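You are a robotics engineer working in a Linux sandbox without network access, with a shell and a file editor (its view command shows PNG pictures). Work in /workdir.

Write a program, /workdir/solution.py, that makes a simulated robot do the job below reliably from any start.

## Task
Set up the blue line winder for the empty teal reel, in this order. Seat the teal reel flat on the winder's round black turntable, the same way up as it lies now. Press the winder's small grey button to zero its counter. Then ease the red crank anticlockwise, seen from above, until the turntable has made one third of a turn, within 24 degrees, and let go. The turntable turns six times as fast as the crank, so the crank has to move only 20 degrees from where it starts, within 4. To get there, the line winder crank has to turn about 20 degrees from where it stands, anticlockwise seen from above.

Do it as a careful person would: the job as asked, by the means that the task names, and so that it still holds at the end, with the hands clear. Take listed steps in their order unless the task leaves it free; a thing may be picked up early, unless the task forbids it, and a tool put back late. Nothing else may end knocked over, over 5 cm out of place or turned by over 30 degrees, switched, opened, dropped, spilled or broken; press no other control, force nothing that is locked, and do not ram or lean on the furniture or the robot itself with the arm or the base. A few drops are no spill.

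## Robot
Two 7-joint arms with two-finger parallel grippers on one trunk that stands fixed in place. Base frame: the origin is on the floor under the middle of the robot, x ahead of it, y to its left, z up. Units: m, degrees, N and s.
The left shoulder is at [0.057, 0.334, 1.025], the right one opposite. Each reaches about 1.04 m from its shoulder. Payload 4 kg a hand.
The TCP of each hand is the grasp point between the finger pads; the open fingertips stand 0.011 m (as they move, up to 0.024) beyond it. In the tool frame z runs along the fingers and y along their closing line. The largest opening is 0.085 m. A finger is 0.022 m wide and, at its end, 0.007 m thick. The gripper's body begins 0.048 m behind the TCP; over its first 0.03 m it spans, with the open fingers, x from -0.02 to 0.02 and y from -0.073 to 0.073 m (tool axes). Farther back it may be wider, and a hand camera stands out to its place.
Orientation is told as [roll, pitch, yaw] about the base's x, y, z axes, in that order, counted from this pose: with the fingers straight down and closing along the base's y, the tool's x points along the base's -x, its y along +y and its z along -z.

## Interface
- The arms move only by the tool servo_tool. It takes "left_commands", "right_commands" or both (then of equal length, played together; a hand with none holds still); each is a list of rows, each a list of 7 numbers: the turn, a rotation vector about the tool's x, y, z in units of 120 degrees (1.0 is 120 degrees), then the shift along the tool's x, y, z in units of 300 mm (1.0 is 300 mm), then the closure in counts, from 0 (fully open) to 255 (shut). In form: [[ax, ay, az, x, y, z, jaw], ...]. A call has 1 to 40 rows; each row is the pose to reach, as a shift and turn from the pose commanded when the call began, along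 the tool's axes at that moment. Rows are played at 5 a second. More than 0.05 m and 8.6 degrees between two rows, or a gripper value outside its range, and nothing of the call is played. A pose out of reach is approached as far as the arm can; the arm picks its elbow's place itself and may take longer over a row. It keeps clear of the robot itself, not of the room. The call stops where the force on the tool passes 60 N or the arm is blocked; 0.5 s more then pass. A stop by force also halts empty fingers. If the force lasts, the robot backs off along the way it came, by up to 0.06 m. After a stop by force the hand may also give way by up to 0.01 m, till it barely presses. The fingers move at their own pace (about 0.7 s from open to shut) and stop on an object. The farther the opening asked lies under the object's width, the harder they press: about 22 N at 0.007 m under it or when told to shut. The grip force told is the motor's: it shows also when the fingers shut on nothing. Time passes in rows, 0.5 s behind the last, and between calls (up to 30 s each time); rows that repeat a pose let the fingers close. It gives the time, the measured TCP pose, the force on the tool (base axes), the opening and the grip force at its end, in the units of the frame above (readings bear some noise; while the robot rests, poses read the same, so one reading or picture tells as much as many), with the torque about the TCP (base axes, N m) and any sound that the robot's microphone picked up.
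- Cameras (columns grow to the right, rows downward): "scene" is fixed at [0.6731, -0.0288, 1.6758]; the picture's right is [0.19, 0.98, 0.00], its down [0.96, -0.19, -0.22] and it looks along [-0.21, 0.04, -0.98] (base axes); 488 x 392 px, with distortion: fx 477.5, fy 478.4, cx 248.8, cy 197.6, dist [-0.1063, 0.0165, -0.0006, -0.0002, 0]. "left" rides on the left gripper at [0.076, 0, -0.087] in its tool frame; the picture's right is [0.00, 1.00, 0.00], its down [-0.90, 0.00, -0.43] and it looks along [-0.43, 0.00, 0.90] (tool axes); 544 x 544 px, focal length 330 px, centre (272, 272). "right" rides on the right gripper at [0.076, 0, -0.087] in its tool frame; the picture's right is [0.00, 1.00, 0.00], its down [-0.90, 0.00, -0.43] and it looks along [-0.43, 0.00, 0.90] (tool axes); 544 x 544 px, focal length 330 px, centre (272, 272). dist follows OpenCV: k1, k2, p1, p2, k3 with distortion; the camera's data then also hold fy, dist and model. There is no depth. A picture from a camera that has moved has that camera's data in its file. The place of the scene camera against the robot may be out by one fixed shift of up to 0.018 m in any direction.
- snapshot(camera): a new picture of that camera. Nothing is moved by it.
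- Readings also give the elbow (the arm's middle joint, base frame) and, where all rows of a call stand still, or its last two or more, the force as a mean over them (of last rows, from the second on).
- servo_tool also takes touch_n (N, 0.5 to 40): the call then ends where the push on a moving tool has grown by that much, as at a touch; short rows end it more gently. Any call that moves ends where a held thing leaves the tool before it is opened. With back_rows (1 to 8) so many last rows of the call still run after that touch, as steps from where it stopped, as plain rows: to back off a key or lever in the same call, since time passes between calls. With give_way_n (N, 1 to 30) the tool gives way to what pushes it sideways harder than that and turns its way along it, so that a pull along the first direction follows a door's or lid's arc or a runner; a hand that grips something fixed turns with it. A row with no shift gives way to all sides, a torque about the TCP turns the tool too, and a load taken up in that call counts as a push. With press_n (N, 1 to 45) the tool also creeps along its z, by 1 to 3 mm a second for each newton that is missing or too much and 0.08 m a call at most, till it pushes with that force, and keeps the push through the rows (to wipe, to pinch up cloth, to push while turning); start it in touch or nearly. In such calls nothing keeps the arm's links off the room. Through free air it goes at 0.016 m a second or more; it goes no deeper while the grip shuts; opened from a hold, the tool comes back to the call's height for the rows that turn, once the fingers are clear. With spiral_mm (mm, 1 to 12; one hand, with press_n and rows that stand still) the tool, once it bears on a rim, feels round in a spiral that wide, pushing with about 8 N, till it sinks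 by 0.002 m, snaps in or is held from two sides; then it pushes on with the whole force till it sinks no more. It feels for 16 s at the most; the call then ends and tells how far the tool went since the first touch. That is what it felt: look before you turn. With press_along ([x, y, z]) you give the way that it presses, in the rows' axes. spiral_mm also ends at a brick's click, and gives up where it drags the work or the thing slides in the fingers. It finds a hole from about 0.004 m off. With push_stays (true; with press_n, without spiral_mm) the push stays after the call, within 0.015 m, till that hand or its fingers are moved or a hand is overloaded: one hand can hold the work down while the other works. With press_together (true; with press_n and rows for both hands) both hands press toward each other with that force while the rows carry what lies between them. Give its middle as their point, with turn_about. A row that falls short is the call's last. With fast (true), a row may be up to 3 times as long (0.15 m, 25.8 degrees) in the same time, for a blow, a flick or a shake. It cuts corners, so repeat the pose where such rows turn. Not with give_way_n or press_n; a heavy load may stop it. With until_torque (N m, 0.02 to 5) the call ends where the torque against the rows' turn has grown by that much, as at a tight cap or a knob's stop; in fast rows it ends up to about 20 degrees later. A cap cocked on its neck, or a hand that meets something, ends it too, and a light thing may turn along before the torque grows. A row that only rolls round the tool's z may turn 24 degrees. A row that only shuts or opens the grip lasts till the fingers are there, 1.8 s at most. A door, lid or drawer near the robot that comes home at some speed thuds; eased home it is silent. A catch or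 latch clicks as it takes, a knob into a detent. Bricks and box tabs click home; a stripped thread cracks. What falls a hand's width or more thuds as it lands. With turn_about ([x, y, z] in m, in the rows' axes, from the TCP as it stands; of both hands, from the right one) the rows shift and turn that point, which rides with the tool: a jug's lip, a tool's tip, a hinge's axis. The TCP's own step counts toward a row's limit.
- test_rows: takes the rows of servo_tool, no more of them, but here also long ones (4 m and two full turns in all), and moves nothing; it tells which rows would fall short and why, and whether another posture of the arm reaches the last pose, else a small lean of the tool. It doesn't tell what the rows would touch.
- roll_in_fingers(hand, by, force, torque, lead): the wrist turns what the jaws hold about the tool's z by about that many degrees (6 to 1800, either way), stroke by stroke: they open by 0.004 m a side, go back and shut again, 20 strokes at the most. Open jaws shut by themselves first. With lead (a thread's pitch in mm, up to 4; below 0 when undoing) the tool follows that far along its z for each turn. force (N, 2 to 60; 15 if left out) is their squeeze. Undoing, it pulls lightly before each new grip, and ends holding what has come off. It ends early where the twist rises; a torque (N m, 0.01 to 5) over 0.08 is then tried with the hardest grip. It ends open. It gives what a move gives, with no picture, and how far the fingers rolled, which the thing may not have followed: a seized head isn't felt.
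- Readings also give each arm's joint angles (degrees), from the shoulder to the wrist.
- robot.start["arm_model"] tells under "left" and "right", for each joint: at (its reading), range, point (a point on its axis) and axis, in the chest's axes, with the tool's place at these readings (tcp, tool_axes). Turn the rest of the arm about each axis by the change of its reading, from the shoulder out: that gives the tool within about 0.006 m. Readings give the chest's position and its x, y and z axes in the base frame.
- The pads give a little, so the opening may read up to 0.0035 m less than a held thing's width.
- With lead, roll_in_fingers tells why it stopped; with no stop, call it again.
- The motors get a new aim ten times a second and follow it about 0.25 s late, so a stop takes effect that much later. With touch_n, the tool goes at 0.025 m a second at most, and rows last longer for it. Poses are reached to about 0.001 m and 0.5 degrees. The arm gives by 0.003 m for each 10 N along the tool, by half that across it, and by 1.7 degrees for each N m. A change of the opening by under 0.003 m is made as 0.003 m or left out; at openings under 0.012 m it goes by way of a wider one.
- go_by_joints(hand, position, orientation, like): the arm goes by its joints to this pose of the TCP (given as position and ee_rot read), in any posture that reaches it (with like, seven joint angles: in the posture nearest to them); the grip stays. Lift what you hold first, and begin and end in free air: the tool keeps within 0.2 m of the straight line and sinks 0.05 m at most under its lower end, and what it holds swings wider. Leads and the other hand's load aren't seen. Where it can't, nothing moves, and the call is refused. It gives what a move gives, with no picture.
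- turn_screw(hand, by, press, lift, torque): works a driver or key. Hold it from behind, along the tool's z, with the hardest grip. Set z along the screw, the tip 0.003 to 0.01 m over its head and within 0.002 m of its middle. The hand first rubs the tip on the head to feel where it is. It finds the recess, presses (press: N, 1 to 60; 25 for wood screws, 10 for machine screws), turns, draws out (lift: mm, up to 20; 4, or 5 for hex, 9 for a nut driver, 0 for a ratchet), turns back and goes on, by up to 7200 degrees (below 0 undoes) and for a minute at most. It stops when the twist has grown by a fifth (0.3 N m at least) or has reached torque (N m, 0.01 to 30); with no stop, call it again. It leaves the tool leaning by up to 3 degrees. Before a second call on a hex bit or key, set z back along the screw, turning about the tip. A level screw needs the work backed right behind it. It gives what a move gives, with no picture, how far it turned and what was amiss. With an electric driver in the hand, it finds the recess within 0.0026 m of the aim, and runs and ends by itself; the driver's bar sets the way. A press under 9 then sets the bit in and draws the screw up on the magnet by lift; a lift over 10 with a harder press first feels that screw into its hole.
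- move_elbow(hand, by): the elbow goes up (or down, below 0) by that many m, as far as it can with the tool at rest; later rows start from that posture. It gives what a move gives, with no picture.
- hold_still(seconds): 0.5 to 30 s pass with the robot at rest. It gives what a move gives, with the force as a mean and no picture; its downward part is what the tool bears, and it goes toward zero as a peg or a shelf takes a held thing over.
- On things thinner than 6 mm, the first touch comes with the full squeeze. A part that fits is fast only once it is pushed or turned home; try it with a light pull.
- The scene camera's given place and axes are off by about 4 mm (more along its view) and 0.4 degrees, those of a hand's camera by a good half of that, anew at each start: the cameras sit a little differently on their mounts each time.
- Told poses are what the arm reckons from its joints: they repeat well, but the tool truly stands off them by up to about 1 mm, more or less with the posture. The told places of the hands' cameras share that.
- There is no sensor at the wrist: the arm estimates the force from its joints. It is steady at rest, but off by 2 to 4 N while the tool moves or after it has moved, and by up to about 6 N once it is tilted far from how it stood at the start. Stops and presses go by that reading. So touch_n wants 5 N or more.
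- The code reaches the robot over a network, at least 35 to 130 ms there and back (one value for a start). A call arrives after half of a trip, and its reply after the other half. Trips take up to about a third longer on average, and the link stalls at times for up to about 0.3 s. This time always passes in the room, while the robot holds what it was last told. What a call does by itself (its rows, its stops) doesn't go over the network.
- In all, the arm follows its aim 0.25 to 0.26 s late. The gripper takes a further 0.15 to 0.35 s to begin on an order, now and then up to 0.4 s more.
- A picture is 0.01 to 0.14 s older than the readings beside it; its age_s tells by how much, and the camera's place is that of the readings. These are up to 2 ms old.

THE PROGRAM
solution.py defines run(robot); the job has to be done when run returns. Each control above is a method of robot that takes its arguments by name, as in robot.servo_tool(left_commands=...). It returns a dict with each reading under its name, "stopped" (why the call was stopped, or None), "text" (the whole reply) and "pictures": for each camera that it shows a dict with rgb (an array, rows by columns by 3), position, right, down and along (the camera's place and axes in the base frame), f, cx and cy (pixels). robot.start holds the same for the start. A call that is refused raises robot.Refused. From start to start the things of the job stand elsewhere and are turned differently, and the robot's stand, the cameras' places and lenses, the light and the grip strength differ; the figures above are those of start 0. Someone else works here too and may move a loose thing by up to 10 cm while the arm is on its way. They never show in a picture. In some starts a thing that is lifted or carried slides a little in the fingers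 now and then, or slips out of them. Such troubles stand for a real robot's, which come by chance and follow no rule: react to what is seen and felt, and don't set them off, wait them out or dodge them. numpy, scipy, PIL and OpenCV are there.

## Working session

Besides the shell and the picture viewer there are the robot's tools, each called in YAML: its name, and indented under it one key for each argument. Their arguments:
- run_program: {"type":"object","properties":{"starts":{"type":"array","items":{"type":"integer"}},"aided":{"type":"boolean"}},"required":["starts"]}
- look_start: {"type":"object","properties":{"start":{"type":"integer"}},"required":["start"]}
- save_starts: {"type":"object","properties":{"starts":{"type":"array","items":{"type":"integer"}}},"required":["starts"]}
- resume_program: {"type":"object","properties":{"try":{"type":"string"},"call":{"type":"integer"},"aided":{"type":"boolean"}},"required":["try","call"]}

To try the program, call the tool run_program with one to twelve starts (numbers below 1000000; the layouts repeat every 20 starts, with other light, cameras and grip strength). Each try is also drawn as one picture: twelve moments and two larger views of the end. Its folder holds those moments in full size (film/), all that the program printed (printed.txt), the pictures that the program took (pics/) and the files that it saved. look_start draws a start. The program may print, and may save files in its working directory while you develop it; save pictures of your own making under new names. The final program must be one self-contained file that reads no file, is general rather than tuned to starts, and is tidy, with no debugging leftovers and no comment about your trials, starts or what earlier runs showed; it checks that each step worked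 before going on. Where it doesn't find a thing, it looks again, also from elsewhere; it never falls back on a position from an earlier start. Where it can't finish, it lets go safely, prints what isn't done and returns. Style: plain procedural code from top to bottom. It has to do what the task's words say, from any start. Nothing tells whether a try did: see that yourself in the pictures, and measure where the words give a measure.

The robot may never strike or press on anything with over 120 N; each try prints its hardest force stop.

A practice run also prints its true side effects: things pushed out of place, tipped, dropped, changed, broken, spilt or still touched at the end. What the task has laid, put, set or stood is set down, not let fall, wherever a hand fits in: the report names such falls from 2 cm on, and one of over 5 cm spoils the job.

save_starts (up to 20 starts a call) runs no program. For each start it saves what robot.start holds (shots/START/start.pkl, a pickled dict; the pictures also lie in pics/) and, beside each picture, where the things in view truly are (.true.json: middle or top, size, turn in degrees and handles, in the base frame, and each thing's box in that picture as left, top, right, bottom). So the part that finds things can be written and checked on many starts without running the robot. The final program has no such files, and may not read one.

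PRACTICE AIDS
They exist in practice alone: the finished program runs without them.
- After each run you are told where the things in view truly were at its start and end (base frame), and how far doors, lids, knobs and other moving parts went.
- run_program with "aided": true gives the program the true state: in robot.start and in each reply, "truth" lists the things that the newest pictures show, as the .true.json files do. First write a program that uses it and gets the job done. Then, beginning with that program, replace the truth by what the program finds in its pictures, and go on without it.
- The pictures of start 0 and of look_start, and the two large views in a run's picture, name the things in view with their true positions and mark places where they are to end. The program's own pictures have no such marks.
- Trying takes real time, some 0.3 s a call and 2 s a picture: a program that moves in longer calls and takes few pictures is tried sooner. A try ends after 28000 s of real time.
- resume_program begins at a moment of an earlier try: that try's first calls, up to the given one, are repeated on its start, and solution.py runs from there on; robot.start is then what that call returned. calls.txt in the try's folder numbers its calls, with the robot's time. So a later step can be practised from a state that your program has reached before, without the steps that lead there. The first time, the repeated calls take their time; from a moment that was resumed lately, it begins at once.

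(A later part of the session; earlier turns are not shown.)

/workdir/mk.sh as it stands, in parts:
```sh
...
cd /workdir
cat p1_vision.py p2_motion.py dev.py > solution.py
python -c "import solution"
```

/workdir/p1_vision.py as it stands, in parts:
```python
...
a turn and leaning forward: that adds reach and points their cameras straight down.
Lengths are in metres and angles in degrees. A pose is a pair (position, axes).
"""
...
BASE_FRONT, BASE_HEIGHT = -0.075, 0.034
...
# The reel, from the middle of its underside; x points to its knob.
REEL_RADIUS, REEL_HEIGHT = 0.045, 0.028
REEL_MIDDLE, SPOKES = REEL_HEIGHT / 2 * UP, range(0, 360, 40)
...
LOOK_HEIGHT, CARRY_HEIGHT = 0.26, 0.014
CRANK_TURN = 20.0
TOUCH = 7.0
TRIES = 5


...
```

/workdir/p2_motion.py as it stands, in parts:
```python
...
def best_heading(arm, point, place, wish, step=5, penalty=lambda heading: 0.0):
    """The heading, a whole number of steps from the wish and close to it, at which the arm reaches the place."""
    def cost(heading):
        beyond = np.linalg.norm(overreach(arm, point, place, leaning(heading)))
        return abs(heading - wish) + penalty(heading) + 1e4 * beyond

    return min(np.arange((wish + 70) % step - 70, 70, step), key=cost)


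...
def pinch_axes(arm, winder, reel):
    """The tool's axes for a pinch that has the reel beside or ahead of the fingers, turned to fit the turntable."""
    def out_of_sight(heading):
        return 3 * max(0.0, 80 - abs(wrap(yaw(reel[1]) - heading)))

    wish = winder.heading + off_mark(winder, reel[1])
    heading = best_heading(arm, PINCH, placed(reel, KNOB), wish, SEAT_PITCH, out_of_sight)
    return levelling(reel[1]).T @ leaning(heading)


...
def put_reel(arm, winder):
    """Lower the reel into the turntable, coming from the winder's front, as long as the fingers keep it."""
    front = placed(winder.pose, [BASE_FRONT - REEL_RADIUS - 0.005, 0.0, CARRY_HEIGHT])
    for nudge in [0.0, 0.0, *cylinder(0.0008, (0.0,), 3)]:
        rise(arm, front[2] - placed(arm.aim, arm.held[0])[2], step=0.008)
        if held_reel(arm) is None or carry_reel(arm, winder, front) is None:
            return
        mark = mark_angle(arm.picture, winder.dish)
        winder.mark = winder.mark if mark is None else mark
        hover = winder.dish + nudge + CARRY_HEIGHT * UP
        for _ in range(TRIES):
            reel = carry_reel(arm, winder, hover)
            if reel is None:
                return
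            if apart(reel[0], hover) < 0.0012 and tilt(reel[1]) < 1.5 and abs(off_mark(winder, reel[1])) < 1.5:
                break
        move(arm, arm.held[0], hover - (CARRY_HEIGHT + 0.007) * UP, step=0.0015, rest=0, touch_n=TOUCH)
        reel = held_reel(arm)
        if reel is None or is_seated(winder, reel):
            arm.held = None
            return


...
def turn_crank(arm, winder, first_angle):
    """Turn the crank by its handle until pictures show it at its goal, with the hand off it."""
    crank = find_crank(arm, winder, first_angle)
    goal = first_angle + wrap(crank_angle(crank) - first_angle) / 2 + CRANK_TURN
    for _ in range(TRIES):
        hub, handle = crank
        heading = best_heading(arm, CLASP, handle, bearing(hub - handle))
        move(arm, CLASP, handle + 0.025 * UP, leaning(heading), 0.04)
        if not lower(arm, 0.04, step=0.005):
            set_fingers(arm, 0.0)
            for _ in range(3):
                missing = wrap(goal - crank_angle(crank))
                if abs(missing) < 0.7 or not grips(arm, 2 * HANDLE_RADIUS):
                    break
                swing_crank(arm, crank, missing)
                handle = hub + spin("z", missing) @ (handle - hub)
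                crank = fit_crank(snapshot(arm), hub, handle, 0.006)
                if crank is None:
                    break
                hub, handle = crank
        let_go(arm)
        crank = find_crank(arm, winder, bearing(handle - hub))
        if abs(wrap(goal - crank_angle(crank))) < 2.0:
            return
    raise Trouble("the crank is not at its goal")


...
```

```bash
cd /workdir && python tr.py 016 | cut -c1-900
```

```text
016_start30 m-1 F(-145,-60,-35|-90/0) T(-145,-60,-35|-90/1) h(-144,-60,-34|-90/0) h(-146,-61,9|-93/2) h(-115,0,14|-90/0) 
   DROP -0.115 0 F(-124,-18,-23|-73/14) T(-123,-18,-23|-73/14) h(-123,-18,-24|-72/14) h(-123,-19,14|-72/13) h(-100,1,13|-90/0) 
   DROP -0.1 0 F(-101,-2,-16|-90/24) T(-100,-2,-14|-90/25) h(-100,-3,-15|-90/24) !!stopped in row 3 (left hand): the held thing left the tool;  F(-128,-36,-24|-41/13) T(-127,-35,-23|-40/13) h(-127,-35,-24|-40/13) !!stopped in row 4 (left hand): the held thing left the tool;  F(-131,-67,-34|-28/1) T(-131,-67,-34|-28/0) h(-130,-68,-34|-28/0) h(-130,-68,14|-28/1) h(-125,0,13|-90/0) m-0 h(0,0,15|-91/1) h(0,-1,0|-90/0) F(-0,-1,1|-90/1) F(-0,0,1|31/0) | crank -0.33 -0.15 19.87 19.99 | slit 272.0 [0.86] 265.0 [0.75]
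016_start31 m-0 F(-144,-61,-34|-90/1) T(-145,-61,-35|-90/1) h(-145,-61,-35|-90/0) h(-145,-61,14|-90/0) h(-72,-1,13|-90/0) 
   DROP -0.072 0 F(-96,1,-15|-92/26) T(-96,-0,-14|-92/26) h(-96,0,-14|-92/26) h(-96,-0,14|-92/26) h(-55,-1,14|-90/0) 
   DROP -0.055 0 F(-91,-0,-14|-91/28) T(-91,-1,-12|-91/28) h(-91,-1,-12|-91/29) h(-92,-1,14|-91/28) h(-35,-0,13|-90/0) 
   DROP -0.035 0 F(-35,-1,8|-92/2) T(-35,-1,8|-93/1) h(-35,-1,7|-92/0) h(-35,-1,13|-92/1) h(-16,1,14|-90/0) 
   DROP -0.015 0 F(-16,-1,8|-93/8) T(-16,-2,8|-94/8) h(-15,-2,8|-93/8) h(-15,-2,14|-93/8) h(-4,3,13|-90/0) 
   DROP -0.004 0.003 F(-4,2,6|-90/6) T(-4,2,6|-90/6) h(-4,1,6|-90/6) h(-4,1,14|-90/6) h(-125,-0,12|-90/1) m-7 h(0,1,15|-97/0) h(1,-0,1|-97/0) F(1,-0,1|-97/0) F(-0,1,1|25/0) | crank 0.00 -1.20 19.03 19.22 | slit 269.0 [0.75] 269.0 [0.74]
016_start33 m0 F(-145,-60,-34|-90/0) T(-144,-60,-34|-90/1) h(-144,-61,-34|-90/0) h(-145,-61,10|-94/2) h(-65,0,14|-90/0) 
   DROP -0.065 0 F(-101,2,-17|-82/24) T(-100,1,-15|-82/25) h(-100,1,-15|-81/24) h(-101,1,14|-81/24) h(-45,0,13|-90/1) 
   DROP -0.045 0 F(-45,-1,8|-90/1) T(-44,-1,7|-91/0) h(-44,-1,7|-90/0) h(-44,-1,13|-90/0) h(-25,-0,13|-90/0) 
   DROP -0.025 0 F(-25,-0,7|-92/0) T(-25,-1,7|-92/0) h(-25,-2,7|-91/0) h(-24,-1,13|-91/0) h(-8,-1,6|-95/7) 
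   DROP -0.008 0 F(-8,-0,6|-95/8) T(-8,-1,7|-95/7) h(-8,-1,6|-96/7) h(-4,-3,6|-98/7) h(3,-0,13|-91/1) 
   DROP 0.002 -0.001 F(2,-1,6|-73/5) T(3,-1,5|-72/6) h(2,-1,5|-63/5) h(-2,-5,12|-54/7) h(-124,-1,13|-57/3) m4 h(-1,0,14|-56/0) h(1,-1,0|-56/0) F(0,0,1|-56/0) F(-0,0,1|64/0) | crank -0.14 0.33 20.29 20.35 | slit 280.0 [0.85] 272.0 [0.78]
016_start34 m0 F(-145,-60,-35|-90/0) T(-145,-60,-35|-90/0) h(-144,-61,-35|-90/0) h(-145,-61,13|-90/0) h(-200,-30,14|-90/0) 
   DROP -0.2 -0.03 F(-200,-29,-33|-40/4) T(-199,-31,-32|-40/2) h(-199,-31,-33|-40/2) h(-199,-31,14|-40/3) h(-158,-61,13|-90/0) 
   DROP -0.16 -0.06 F(-159,-59,-35|-45/0) T(-158,-61,-34|-45/0) h(-158,-61,-34|-45/0) h(-159,-61,13|-45/0) h(-170,-41,14|-90/0) 
   DROP -0.17 -0.04 F(-176,-46,-33|-24/2) T(-174,-48,-33|-24/2) h(-174,-49,-33|-24/2) h(-174,-49,14|-24/2) h(-124,-1,13|-90/0) m0 h(-0,0,14|-90/0) h(0,-0,0|-90/0) F(-1,0,1|-90/1) F(0,-1,0|27/0) | crank -0.42 -0.28 20.54 19.77 19.36 | slit 268.0 [0.77] 267.0 [0.74]
016_start36 m-0 F(-145,-60,-35|-90/0) T(-144,-60,-34|-90/0) h(-144,-60,-35|-90/0) h(-145,-60,14|-90/0) h(-200,-32,14|-90/0) 
   DROP -0.2 -0.03 F(-200,-31,-34|-141/3) T(-200,-32,-32|-141/2) h(-200,-31,-33|-141/3) h(-200,-32,14|-144/2) h(-159,-61,14|-150/0) 
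   DROP -0.16 -0.06 F(-160,-63,-35|164/0) T(-160,-64,-34|164/0) h(-160,-63,-35|164/0) h(-161,-62,13|168/2) h(-170,-40,13|150/0) 
   DROP -0.17 -0.04 F(-170,-41,-33|106/2) T(-170,-41,-33|106/2) h(-170,-41,-33|106/2) h(-172,-40,13|104/3) h(-125,-1,14|120/0) m-0 h(-0,0,14|120/0) h(-1,-0,-0|118/0) F(-1,-1,1|118/0) F(1,-1,0|-122/0) | crank -0.14 -0.66 19.43 19.36 | slit 275.0 [0.85] 277.0 [0.66]
```

```bash
cd /workdir && awk '/DROP -0.1 0/{f=1} f' runs/016_start30/log.txt | sed -e 's/ q\[[^]]*\]//' -e 's/seat_reel\///' | grep -v "miss\|spot_reel" | cut -c1-215 | sed -n '9,44p'; echo; awk '/DROP -0.025 0/{f=1} f' runs/016_start33/log.txt | sed -e 's/ q\[[^]]*\]//' -e 's/seat_reel\///' | grep -v "miss\|spot_reel" | cut -c1-160 | sed -n '11,30p'
```

```text
        TRUE fly reel [0.613, 0.128, 0.801] -90.0 24
        TRUE line winder crank [0.709, -0.01, 0.854] -0.0
        TRUE line winder cradle [0.72, 0.13, 0.794] -0.2
      fit_reel [0.6196 0.1281 0.7764] yaw -90.1 tilt 23.8 [0.82 0.97]
#53 t=90.6 take_reel left [0.5811, 0.0973, 0.8499] [0.7, 53.9, -179.2] F[1.8, 4.0, 0.8] w0.0265
#54 PIC p18 left take_reel
      fit_reel [0.6209 0.1278 0.778 ] yaw -89.9 tilt 24.7 [0.96]
#55 t=94.8 take_reel left [0.5933, 0.0973, 0.8255] [0.6, 53.8, -179.2] F[-0.2, 3.8, 2.3] w0.0265 stopped in row 17 (left hand): the force on the tool changed by as much as was asked; the commanded pose now l
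#56 t=95.8 take_reel left [0.5933, 0.0971, 0.8268] [0.7, 53.8, -179.2] F[0.2, 3.5, 2.7] w0.0265
#57 t=97.8 take_reel/set_fingers left [0.5934, 0.0971, 0.827] [0.6, 53.8, -179.2] F[0.3, 3.7, 3.3] w0.0088
#58 PIC p19 left take_reel/held_reel
        TRUE fly reel [0.613, 0.127, 0.801] -90.0 24
      fit_reel [0.6209 0.1273 0.7774] yaw -89.8 tilt 24.5 [0.96]
#59 t=99.4 put_reel/rise left [0.5929, 0.0971, 0.8561] [0.7, 53.9, -179.2] F[0.6, 3.4, 0.8] w0.0 stopped in row 3 (left hand): the held thing left the tool; the commanded pose is now the measured one
#60 t=101.2 let_go/set_fingers left [0.5929, 0.0971, 0.856] [0.7, 53.9, -179.2] F[0.3, 3.5, 0.5] w0.0167
#61 t=102.8 let_go/rise left [0.5924, 0.0967, 0.9161] [0.7, 53.9, -179.2] F[0.8, 4.4, 0.3] w0.0167
#62 t=105.3 find_reel left [0.5463, 0.1279, 0.9387] [0.1, 30.0, -179.8] F[0.6, 2.5, -0.6] w0.0853
#63 PIC p20 left find_reel
        TRUE fly reel [0.59, 0.094, 0.793] -41.0 13
#64 t=106.9 find_reel left [0.5309, 0.0962, 0.9388] [0.1, 30.0, -179.8] F[-0.3, 2.6, 0.6] w0.0853
#65 PIC p21 left find_reel
      fit_reel [0.5925 0.0945 0.7682] yaw -40.6 tilt 12.7 [0.98]
#66 t=110.3 take_reel left [0.5967, 0.0607, 0.85] [5.4, 41.9, -126.9] F[1.0, 2.9, 1.1] w0.0265
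#67 PIC p22 left take_reel
      fit_reel [0.5934 0.0953 0.7687] yaw -40.5 tilt 13.2 [0.97]
#68 t=114.8 take_reel left [0.6035, 0.0641, 0.823] [5.4, 41.9, -126.9] F[2.2, 0.8, 1.5] w0.0265 stopped in row 18 (left hand): the force on the tool changed by as much as was asked; the commanded pose now l
#69 t=115.8 take_reel left [0.6025, 0.0644, 0.8247] [5.4, 41.9, -126.9] F[2.4, 1.5, 0.2] w0.0265
#70 t=117.7 take_reel/set_fingers left [0.6026, 0.0644, 0.8249] [5.4, 41.8, -127.0] F[2.5, 1.6, 0.4] w0.0088
#71 PIC p23 left take_reel/held_reel
        TRUE fly reel [0.591, 0.093, 0.793] -40.0 13
      fit_reel [0.5936 0.0948 0.7685] yaw -39.9 tilt 13.1 [0.96]
#72 t=119.4 put_reel/rise left [0.6029, 0.0642, 0.8622] [5.5, 41.8, -126.9] F[1.8, 1.6, 0.2] w0.0 stopped in row 4 (left hand): the held thing left the tool; the commanded pose is now the measured one
#73 t=121.2 let_go/set_fingers left [0.6029, 0.0641, 0.8622] [5.5, 41.8, -126.9] F[1.9, 1.6, 0.1] w0.0167
#74 t=123.0 let_go/rise left [0.6026, 0.065, 0.9228] [5.5, 41.8, -126.9] F[2.4, -0.1, -0.1] w0.0167
#75 t=125.8 find_reel left [0.5204, 0.0946, 0.9392] [0.2, 30.2, 179.8] F[0.4, 1.6, -0.2] w0.0853
#76 PIC p24 left find_reel

        TRUE line winder cradle [0.77, 0.13, 0.794] -5.6
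      fit_reel [0.7425 0.1309 0.8013] yaw -91.8 tilt 0.2 [0.95]
#70 t=111.6 take_reel left [0.737, 0.0996, 0.8833] [-0.4, 29.8, 178.5] F[-1.9, 1.5, -0.2] w0.0264
#71 PIC p23 left take_reel
      fit_reel [0.743  0.1303 0.8014] yaw -91.9 tilt 0.5 [0.97]
#72 t=116.0 take_reel left [0.737, 0.0989, 0.8543] [-0.4, 29.8, 178.4] F[-1.2, 0.0, 3.4] w0.0264 stopped in row 19 (left hand): the force on the tool changed by
#73 t=117.0 take_reel left [0.737, 0.099, 0.8567] [-0.4, 29.8, 178.5] F[-0.3, 0.4, 2.8] w0.0264
#74 t=118.9 take_reel/set_fingers left [0.7371, 0.099, 0.8567] [-0.4, 29.8, 178.5] F[-0.2, 0.5, 2.3] w0.0088
#75 PIC p24 left take_reel/held_reel
        TRUE fly reel [0.748, 0.129, 0.824] -91.0 0
        TRUE line winder crank [0.759, -0.01, 0.854] -0.8
        TRUE line winder cradle [0.77, 0.13, 0.794] -4.7
      fit_reel [0.743  0.1295 0.8013] yaw -91.3 tilt 0.2 [0.97]
#76 t=120.1 put_reel/rise left [0.7378, 0.0994, 0.8631] [-0.3, 29.7, 178.5] F[-0.1, 0.9, 0.2] w0.0088
#77 PIC p25 left put_reel/held_reel
        TRUE fly reel [0.748, 0.129, 0.83] -91.0 0
        TRUE line winder cradle [0.77, 0.13, 0.794] -5.0
      fit_reel [0.7435 0.1298 0.8074] yaw -91.2 tilt 0.1 [0.97]
#78 t=121.6 put_reel/carry_reel left [0.755, 0.1004, 0.8652] [-0.1, 29.8, 179.9] F[2.0, -0.4, 3.8] w0.0088
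#79 PIC p26 left put_reel/carry_reel/held_reel
```

```bash
cd /workdir && python - <<'EOF'
s=open('p2_motion.py').read()
def rep(a,b,n=1):
    global s
    assert s.count(a)==n,(s.count(a),a)
    s=s.replace(a,b)
rep('[BASE_FRONT - REEL_RADIUS - 0.005, 0.0, CARRY_HEIGHT]','[BASE_FRONT - FOOT_RADIUS, 0.0, CARRY_HEIGHT]')
rep('abs(missing) < 0.7','abs(missing) < 1.2')
rep('''"""The heading, a whole number of steps from the wish and close to it, at which the arm reaches the place."""''','''"""The heading at which the arm reaches the place, as few whole steps from the wish as can be."""''')
rep('''"""The tool's axes for a pinch that has the reel beside or ahead of the fingers, turned to fit the turntable."""''','''"""The tool's axes for a pinch that has the reel in sight and turned to fit the turntable."""''')
open('p2_motion.py','w').write(s)
s=open('p1_vision.py').read()
rep('REEL_RADIUS, REEL_HEIGHT = 0.045, 0.028','REEL_RADIUS, REEL_HEIGHT, FOOT_RADIUS = 0.045, 0.028, 0.058')
rep('''Lengths are in metres and angles in degrees. A pose is a pair (position, axes).''','''Lengths are in metres, angles in degrees and forces in newtons. A pose is a pair (position, axes).''')
rep('''CRANK_TURN = 20.0
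TOUCH = 7.0
TRIES = 5
''','''
CRANK_TURN, TOUCH, TRIES = 20.0, 7.0, 5
''')
open('p1_vision.py','w').write(s)
EOF
cat > fin.sh <<'EOF'
#!/bin/bash
cd /workdir
cat p1_vision.py p2_motion.py | grep -v "LOG" > solution.py
python -c "import solution"
EOF
chmod +x fin.sh; ./fin.sh; wc solution.py; awk 'length>112{print FILENAME": "FNR": "length}' solution.py; python -m pyflakes solution.py 2>&1 | head; wc -c runs/016*/printed.txt; python - <<'EOF'
import re
s=open('/workdir/solution.py').read()
for n in sorted(set(re.findall(r'\b[A-Z][A-Z_]{1,}\b',s))|set(re.findall(r'def (\w+)',s))):
    if len(re.findall(r'\b'+n+r'\b',s))<2: print('once:',n)
EOF
```

```text
  839  4440 35695 solution.py
solution.py: 427: 114
solution.py: 561: 113
python3.13: No module named pyflakes
0 runs/016_start30/printed.txt
0 runs/016_start31/printed.txt
0 runs/016_start33/printed.txt
0 runs/016_start34/printed.txt
0 runs/016_start36/printed.txt
0 total
once: CC_STAT_AREA
once: INTER_AREA
once: INTER_LINEAR
once: MORPH_OPEN
```

run_program:
  starts: [1040,2041,3042,4043,5044,6045]

```text
start 1040: the program ran to its end; ended at 118 s after 59 calls; force stops 0; side effects: none; picture: runs/017_start1040/film.png
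truly, at the start (base frame, m): fly reel middle [0.595, 0.045, 0.783], turned -91.0 degrees; winder cradle top [0.72, 0.13, 0.794], turned -90.0 degrees; line winder zero button middle [0.665, -0.03, 0.792], slid to -0.0 (shut 0.0, open 0.003); line winder crank middle [0.709, -0.01, 0.854], turned to 0.0 degrees (shut 0.0, open 360.0); dubbing pick middle [0.544, 0.17, 0.764], turned -95.0 degrees; whip finisher middle [0.553, 0.317, 0.764], turned -86.0 degrees; resin head fly middle [0.624, 0.268, 0.775], turned -90.0 degrees; resin head fly middle [0.652, 0.268, 0.775], turned -90.0 degrees; cork pad middle [0.64, 0.27, 0.766], turned -90.0 degrees; line wax tin middle [0.45, -0.1, 0.77], turned -90.0 degrees; wax applicator middle [0.34, -0.09, 0.78], turned -90.0 degrees; ultraviolet torch switch middle [0.645, 0.418, 0.792], turned to -18.0 degrees (shut -18.0, open 18.0); bead head hook middle [0.532, 0.465, 0.762], turned -180.0 degrees; fly reel middle [0.578, -0.06, 0.783], turned -90.0 degrees; ultraviolet torch middle [0.645, 0.42, 0.773], turned -15.0 degrees; line winder cradle middle [0.72, 0.13, 0.794], turned to 0.0 degrees (shut 0.0, open 360.0)
truly, at the end (base frame, m): fly reel middle [0.719, 0.133, 0.817], turned 24.0 degrees; winder cradle top [0.72, 0.13, 0.794], turned 25.0 degrees; line winder zero button middle [0.665, -0.03, 0.792], slid to -0.0 (shut 0.0, open 0.003); line winder crank middle [0.71, -0.02, 0.854], turned to 19.1 degrees (shut 0.0, open 360.0); whip finisher middle [0.553, 0.317, 0.764], turned -86.0 degrees; resin head fly middle [0.624, 0.268, 0.775], turned -90.0 degrees; resin head fly middle [0.652, 0.268, 0.775], turned -90.0 degrees; cork pad middle [0.64, 0.27, 0.766], turned -90.0 degrees; ultraviolet torch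 middle [0.645, 0.42, 0.773], turned -15.0 degrees; dubbing pick middle [0.544, 0.17, 0.764], turned -95.0 degrees; hook hone middle [0.77, 0.3, 0.768], turned -10.0 degrees; line winder cradle middle [0.72, 0.13, 0.794], turned to 114.9 degrees (shut 0.0, open 360.0); line wax tin middle [0.45, -0.1, 0.77], turned -90.0 degrees; line winder supply spool middle [0.78, 0.08, 0.854], turned to 153.2 degrees (shut 0.0, open 360.0); fly reel middle [0.578, -0.06, 0.783], turned -90.0 degrees
truly, parts that move: line winder zero button slides from 0 (shut) to 3 (open) mm: -0 at the start, -0 to 3 on the way, -0 at the end; line winder crank turns from 0 (shut) to 360 (open) degrees: 0 at the start, -0.6 to 19.1 on the way, 19.1 at the end; ultraviolet torch switch turns from -18 (shut) to 18 (open) degrees: -18 at the start, -18 to -18 on the way, -18 at the end; line winder cradle turns from 0 (shut) to 360 (open) degrees: 0 at the start, -3.6 to 114.9 on the way, 114.9 at the end; drying wheel clip disc turns from 0 (shut) to 360 (open) degrees: -0 at the start, -0 to -0 on the way, -0 at the end; line winder supply spool turns from 0 (shut) to 360 (open) degrees: 0 at the start, -4.8 to 153.2 on the way, 153.2 at the end

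start 2041: the program ran to its end; ended at 119 s after 59 calls; force stops 0; side effects: none; picture: runs/017_start2041/film.png
truly, at the start (base frame, m): fly reel middle [0.678, 0.02, 0.783], turned -90.0 degrees; winder cradle top [0.82, 0.08, 0.794], turned -90.0 degrees; line winder zero button middle [0.765, -0.08, 0.792], slid to -0.0 (shut 0.0, open 0.003); line winder crank middle [0.809, -0.06, 0.854], turned to 0.0 degrees (shut 0.0, open 360.0); wax applicator middle [0.44, -0.14, 0.78], turned -90.0 degrees; line wax tin middle [0.55, -0.15, 0.77], turned -90.0 degrees
truly, at the end (base frame, m): fly reel middle [0.819, 0.083, 0.817], turned 29.0 degrees; winder cradle top [0.82, 0.08, 0.794], turned 29.0 degrees; line winder zero button middle [0.765, -0.08, 0.792], slid to -0.0 (shut 0.0, open 0.003); line winder crank middle [0.811, -0.071, 0.854], turned to 19.8 degrees (shut 0.0, open 360.0); whip finisher middle [0.653, 0.267, 0.764], turned -86.0 degrees; line wax tin middle [0.55, -0.15, 0.77], turned -90.0 degrees; wax applicator middle [0.44, -0.14, 0.78], turned -90.0 degrees; ultraviolet torch middle [0.745, 0.37, 0.773], turned -15.0 degrees; resin head fly middle [0.724, 0.218, 0.775], turned -90.0 degrees; dubbing pick middle [0.644, 0.12, 0.764], turned -95.0 degrees; resin head fly middle [0.752, 0.218, 0.775], turned -90.0 degrees; cork pad middle [0.74, 0.22, 0.766], turned -90.0 degrees; fly reel middle [0.678, -0.11, 0.783], turned -90.0 degrees
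truly, parts that move: line winder zero button slides from 0 (shut) to 3 (open) mm: -0 at the start, -0 to 3 on the way, -0 at the end; line winder crank turns from 0 (shut) to 360 (open) degrees: 0 at the start, -0.1 to 19.9 on the way, 19.8 at the end; ultraviolet torch switch turns from -18 (shut) to 18 (open) degrees: -18 at the start, -18 to -18 on the way, -18 at the end; line winder supply spool turns from 0 (shut) to 360 (open) degrees: 0 at the start, -0.5 to 158.9 on the way, 158.7 at the end; line winder cradle turns from 0 (shut) to 360 (open) degrees: 0 at the start, -0.4 to 119.2 on the way, 119 at the end

start 3042: the program ran to its end; ended at 115 s after 59 calls; force stops 0; side effects: none; picture: runs/017_start3042/film.png
truly, at the start (base frame, m): fly reel middle [0.628, 0.02, 0.783], turned -90.0 degrees; winder cradle top [0.77, 0.08, 0.794], turned -90.0 degrees; line winder zero button middle [0.715, -0.08, 0.792], slid to -0.0 (shut 0.0, open 0.003); line winder crank middle [0.759, -0.06, 0.854], turned to 0.0 degrees (shut 0.0, open 360.0); wax applicator middle [0.39, -0.14, 0.78], turned -90.0 degrees; line wax tin middle [0.5, -0.15, 0.77], turned -90.0 degrees; fly reel middle [0.628, -0.11, 0.783], turned -90.0 degrees; dubbing pick middle [0.594, 0.12, 0.764], turned -95.0 degrees; whip finisher middle [0.603, 0.267, 0.764], turned -86.0 degrees; resin head fly middle [0.674, 0.218, 0.775], turned -90.0 degrees
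truly, at the end (base frame, m): fly reel middle [0.769, 0.082, 0.817], turned 26.0 degrees; winder cradle top [0.77, 0.08, 0.794], turned 26.0 degrees; line winder zero button middle [0.715, -0.08, 0.792], slid to -0.0 (shut 0.0, open 0.003); line winder crank middle [0.761, -0.07, 0.854], turned to 19.3 degrees (shut 0.0, open 360.0); whip finisher middle [0.603, 0.267, 0.764], turned -86.0 degrees; ultraviolet torch switch middle [0.695, 0.368, 0.792], turned to -18.0 degrees (shut -18.0, open 18.0); bead head hook middle [0.582, 0.415, 0.762], turned -180.0 degrees; ultraviolet torch middle [0.695, 0.37, 0.773], turned -15.0 degrees; bead head hook middle [0.582, 0.475, 0.762], turned -180.0 degrees; resin head fly middle [0.674, 0.218, 0.775], turned -90.0 degrees; resin head fly middle [0.702, 0.218, 0.775], turned -90.0 degrees; line wax tin middle [0.5, -0.15, 0.77], turned -90.0 degrees; cork pad middle [0.69, 0.22, 0.766], turned -90.0 degrees; dubbing pick middle [0.594, 0.12, 0.764], turned -95.0 degrees; bead head hook middle [0.582, 0.535, 0.762], turned -180.0 degrees; wax applicator middle [0.39, -0.14, 0.78], turned -90.0 degrees
truly, parts that move: line winder zero button slides from 0 (shut) to 3 (open) mm: -0 at the start, -0 to 3 on the way, -0 at the end; line winder crank turns from 0 (shut) to 360 (open) degrees: 0 at the start, -0.2 to 19.4 on the way, 19.3 at the end; ultraviolet torch switch turns from -18 (shut) to 18 (open) degrees: -18 at the start, -18 to -18 on the way, -18 at the end; rotary vise crank turns from 0 (shut) to 360 (open) degrees: 0 at the start, 0 to 0 on the way, 0 at the end; line winder supply spool turns from 0 (shut) to 360 (open) degrees: 0 at the start, -1.5 to 155 on the way, 154.6 at the end; line winder cradle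 turns from 0 (shut) to 360 (open) degrees: 0 at the start, -1.1 to 116.2 on the way, 115.9 at the end

start 4043: the program ran to its end; ended at 118 s after 59 calls; force stops 0; side effects: none; picture: runs/017_start4043/film.png
truly, at the start (base frame, m): fly reel middle [0.628, 0.07, 0.783], turned -90.0 degrees; winder cradle top [0.77, 0.13, 0.794], turned -90.0 degrees; line winder zero button middle [0.715, -0.03, 0.792], slid to -0.0 (shut 0.0, open 0.003); line winder crank middle [0.759, -0.01, 0.854], turned to 0.0 degrees (shut 0.0, open 360.0); dubbing pick middle [0.594, 0.17, 0.764], turned -95.0 degrees; wax applicator middle [0.39, -0.09, 0.78], turned -90.0 degrees; line wax tin middle [0.5, -0.1, 0.77], turned -90.0 degrees; fly reel middle [0.628, -0.06, 0.783], turned -90.0 degrees; resin head fly middle [0.674, 0.268, 0.775], turned -90.0 degrees; whip finisher middle [0.603, 0.317, 0.764], turned -86.0 degrees; cork pad middle [0.69, 0.27, 0.766], turned -90.0 degrees; resin head fly middle [0.702, 0.268, 0.775], turned -90.0 degrees; line winder cradle middle [0.77, 0.13, 0.794], turned to 0.0 degrees (shut 0.0, open 360.0); line winder supply spool middle [0.83, 0.08, 0.854], turned to 0.0 degrees (shut 0.0, open 360.0)
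truly, at the end (base frame, m): fly reel middle [0.769, 0.132, 0.817], turned 23.0 degrees; winder cradle top [0.77, 0.13, 0.794], turned 24.0 degrees; line winder zero button middle [0.715, -0.03, 0.792], slid to -0.0 (shut 0.0, open 0.003); line winder crank middle [0.76, -0.02, 0.854], turned to 18.9 degrees (shut 0.0, open 360.0); whip finisher middle [0.603, 0.317, 0.764], turned -86.0 degrees; ultraviolet torch switch middle [0.695, 0.418, 0.792], turned to -18.0 degrees (shut -18.0, open 18.0); resin head fly middle [0.674, 0.268, 0.775], turned -90.0 degrees; bead head hook middle [0.582, 0.465, 0.762], turned -180.0 degrees; dubbing pick middle [0.594, 0.17, 0.764], turned -95.0 degrees; resin head fly middle [0.702, 0.268, 0.775], turned -90.0 degrees; cork pad middle [0.69, 0.27, 0.766], turned -90.0 degrees; ultraviolet torch middle [0.695, 0.42, 0.773], turned -15.0 degrees; bead head hook middle [0.582, 0.525, 0.762], turned -180.0 degrees; line wax tin middle [0.5, -0.1, 0.77], turned -90.0 degrees; bead head hook middle [0.582, 0.585, 0.762], turned -180.0 degrees; drying wheel clip disc middle [0.894, 0.46, 0.895], turned to -0.0 degrees (shut 0.0, open 360.0)
truly, parts that move: line winder zero button slides from 0 (shut) to 3 (open) mm: -0 at the start, -0 to 3 on the way, -0 at the end; line winder crank turns from 0 (shut) to 360 (open) degrees: 0 at the start, -0.4 to 19 on the way, 18.9 at the end; line winder cradle turns from 0 (shut) to 360 (open) degrees: 0 at the start, -2.3 to 113.9 on the way, 113.6 at the end; line winder supply spool turns from 0 (shut) to 360 (open) degrees: 0 at the start, -3.1 to 151.9 on the way, 151.4 at the end; ultraviolet torch switch turns from -18 (shut) to 18 (open) degrees: -18 at the start, -18 to -18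 on the way, -18 at the end; drying wheel clip disc turns from 0 (shut) to 360 (open) degrees: -0 at the start, -0 to -0 on the way, -0 at the end

start 5044: the program ran to its end; ended at 119 s after 59 calls; force stops 0; side effects: none; picture: runs/017_start5044/film.png
truly, at the start (base frame, m): fly reel middle [0.678, 0.07, 0.783], turned -90.0 degrees; winder cradle top [0.82, 0.13, 0.794], turned -90.0 degrees; line winder zero button middle [0.765, -0.03, 0.792], slid to -0.0 (shut 0.0, open 0.003); line winder crank middle [0.809, -0.01, 0.854], turned to 0.0 degrees (shut 0.0, open 360.0); wax applicator middle [0.44, -0.09, 0.78], turned -90.0 degrees; line wax tin middle [0.55, -0.1, 0.77], turned -90.0 degrees; dubbing pick middle [0.644, 0.17, 0.764], turned -95.0 degrees
truly, at the end (base frame, m): fly reel middle [0.818, 0.132, 0.817], turned 29.0 degrees; winder cradle top [0.82, 0.13, 0.794], turned 29.0 degrees; line winder zero button middle [0.765, -0.03, 0.792], slid to -0.0 (shut 0.0, open 0.003); line winder crank middle [0.811, -0.021, 0.854], turned to 19.8 degrees (shut 0.0, open 360.0); whip finisher middle [0.653, 0.317, 0.764], turned -86.0 degrees; resin head fly middle [0.724, 0.268, 0.775], turned -90.0 degrees; dubbing pick middle [0.644, 0.17, 0.764], turned -95.0 degrees; ultraviolet torch switch middle [0.745, 0.418, 0.792], turned to -18.0 degrees (shut -18.0, open 18.0); resin head fly middle [0.752, 0.268, 0.775], turned -90.0 degrees; cork pad middle [0.74, 0.27, 0.766], turned -90.0 degrees; ultraviolet torch middle [0.745, 0.42, 0.773], turned -15.0 degrees; line wax tin middle [0.55, -0.1, 0.77], turned -90.0 degrees; wax applicator middle [0.44, -0.09, 0.78], turned -90.0 degrees
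truly, parts that move: line winder zero button slides from 0 (shut) to 3 (open) mm: -0 at the start, -0 to 3 on the way, -0 at the end; line winder crank turns from 0 (shut) to 360 (open) degrees: 0 at the start, -0.3 to 19.8 on the way, 19.8 at the end; ultraviolet torch switch turns from -18 (shut) to 18 (open) degrees: -18 at the start, -18 to -18 on the way, -18 at the end; line winder supply spool turns from 0 (shut) to 360 (open) degrees: 0 at the start, -2.6 to 158.5 on the way, 158.5 at the end; line winder cradle turns from 0 (shut) to 360 (open) degrees: 0 at the start, -1.9 to 118.8 on the way, 118.8 at the end

start 6045: the program ran to its end; ended at 119 s after 59 calls; force stops 0; side effects: none; picture: runs/017_start6045/film.png
truly, at the start (base frame, m): fly reel middle [0.578, 0.07, 0.783], turned -90.0 degrees; winder cradle top [0.72, 0.13, 0.794], turned -90.0 degrees; line winder zero button middle [0.665, -0.03, 0.792], slid to -0.0 (shut 0.0, open 0.003); line winder crank middle [0.709, -0.01, 0.854], turned to 0.0 degrees (shut 0.0, open 360.0); wax applicator middle [0.34, -0.09, 0.78], turned -90.0 degrees; line wax tin middle [0.45, -0.1, 0.77], turned -90.0 degrees; dubbing pick middle [0.544, 0.17, 0.764], turned -95.0 degrees; whip finisher middle [0.553, 0.317, 0.764], turned -86.0 degrees; resin head fly middle [0.624, 0.268, 0.775], turned -90.0 degrees; fly reel middle [0.578, -0.06, 0.783], turned -90.0 degrees; resin head fly middle [0.652, 0.268, 0.775], turned -90.0 degrees; cork pad middle [0.64, 0.27, 0.766], turned -90.0 degrees; bead head hook middle [0.532, 0.465, 0.762], turned -180.0 degrees; ultraviolet torch switch middle [0.645, 0.418, 0.792], turned to -18.0 degrees (shut -18.0, open 18.0);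 line winder cradle middle [0.72, 0.13, 0.794], turned to 0.0 degrees (shut 0.0, open 360.0)
truly, at the end (base frame, m): fly reel middle [0.719, 0.132, 0.817], turned 25.0 degrees; winder cradle top [0.72, 0.13, 0.794], turned 25.0 degrees; line winder zero button middle [0.665, -0.03, 0.792], slid to -0.0 (shut 0.0, open 0.003); line winder crank middle [0.71, -0.02, 0.854], turned to 19.2 degrees (shut 0.0, open 360.0); ultraviolet torch switch middle [0.645, 0.418, 0.792], turned to -18.0 degrees (shut -18.0, open 18.0); whip finisher middle [0.553, 0.317, 0.764], turned -86.0 degrees; resin head fly middle [0.624, 0.268, 0.775], turned -90.0 degrees; resin head fly middle [0.652, 0.268, 0.775], turned -90.0 degrees; cork pad middle [0.64, 0.27, 0.766], turned -90.0 degrees; ultraviolet torch middle [0.645, 0.42, 0.773], turned -15.0 degrees; dubbing pick middle [0.544, 0.17, 0.764], turned -95.0 degrees; drying wheel clip disc middle [0.844, 0.46, 0.895], turned to -0.0 degrees (shut 0.0, open 360.0); hook hone middle [0.77, 0.3, 0.768], turned -10.0 degrees; line winder cradle middle [0.72, 0.13, 0.794], turned to 115.5 degrees (shut 0.0, open 360.0); line wax tin middle [0.45, -0.1, 0.77], turned -90.0 degrees; line winder supply spool middle [0.78, 0.08, 0.854], turned to 154.0 degrees (shut 0.0, open 360.0)
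truly, parts that move: line winder zero button slides from 0 (shut) to 3 (open) mm: -0 at the start, -0 to 3 on the way, -0 at the end; line winder crank turns from 0 (shut) to 360 (open) degrees: 0 at the start, -0.6 to 19.2 on the way, 19.2 at the end; ultraviolet torch switch turns from -18 (shut) to 18 (open) degrees: -18 at the start, -18 to -18 on the way, -18 at the end; line winder cradle turns from 0 (shut) to 360 (open) degrees: 0 at the start, -3.7 to 115.5 on the way, 115.5 at the end; drying wheel clip disc turns from 0 (shut) to 360 (open) degrees: -0 at the start, -0 to -0 on the way, -0 at the end; line winder supply spool turns from 0 (shut) to 360 (open) degrees: 0 at the start, -4.9 to 154 on the way, 154 at the end
```

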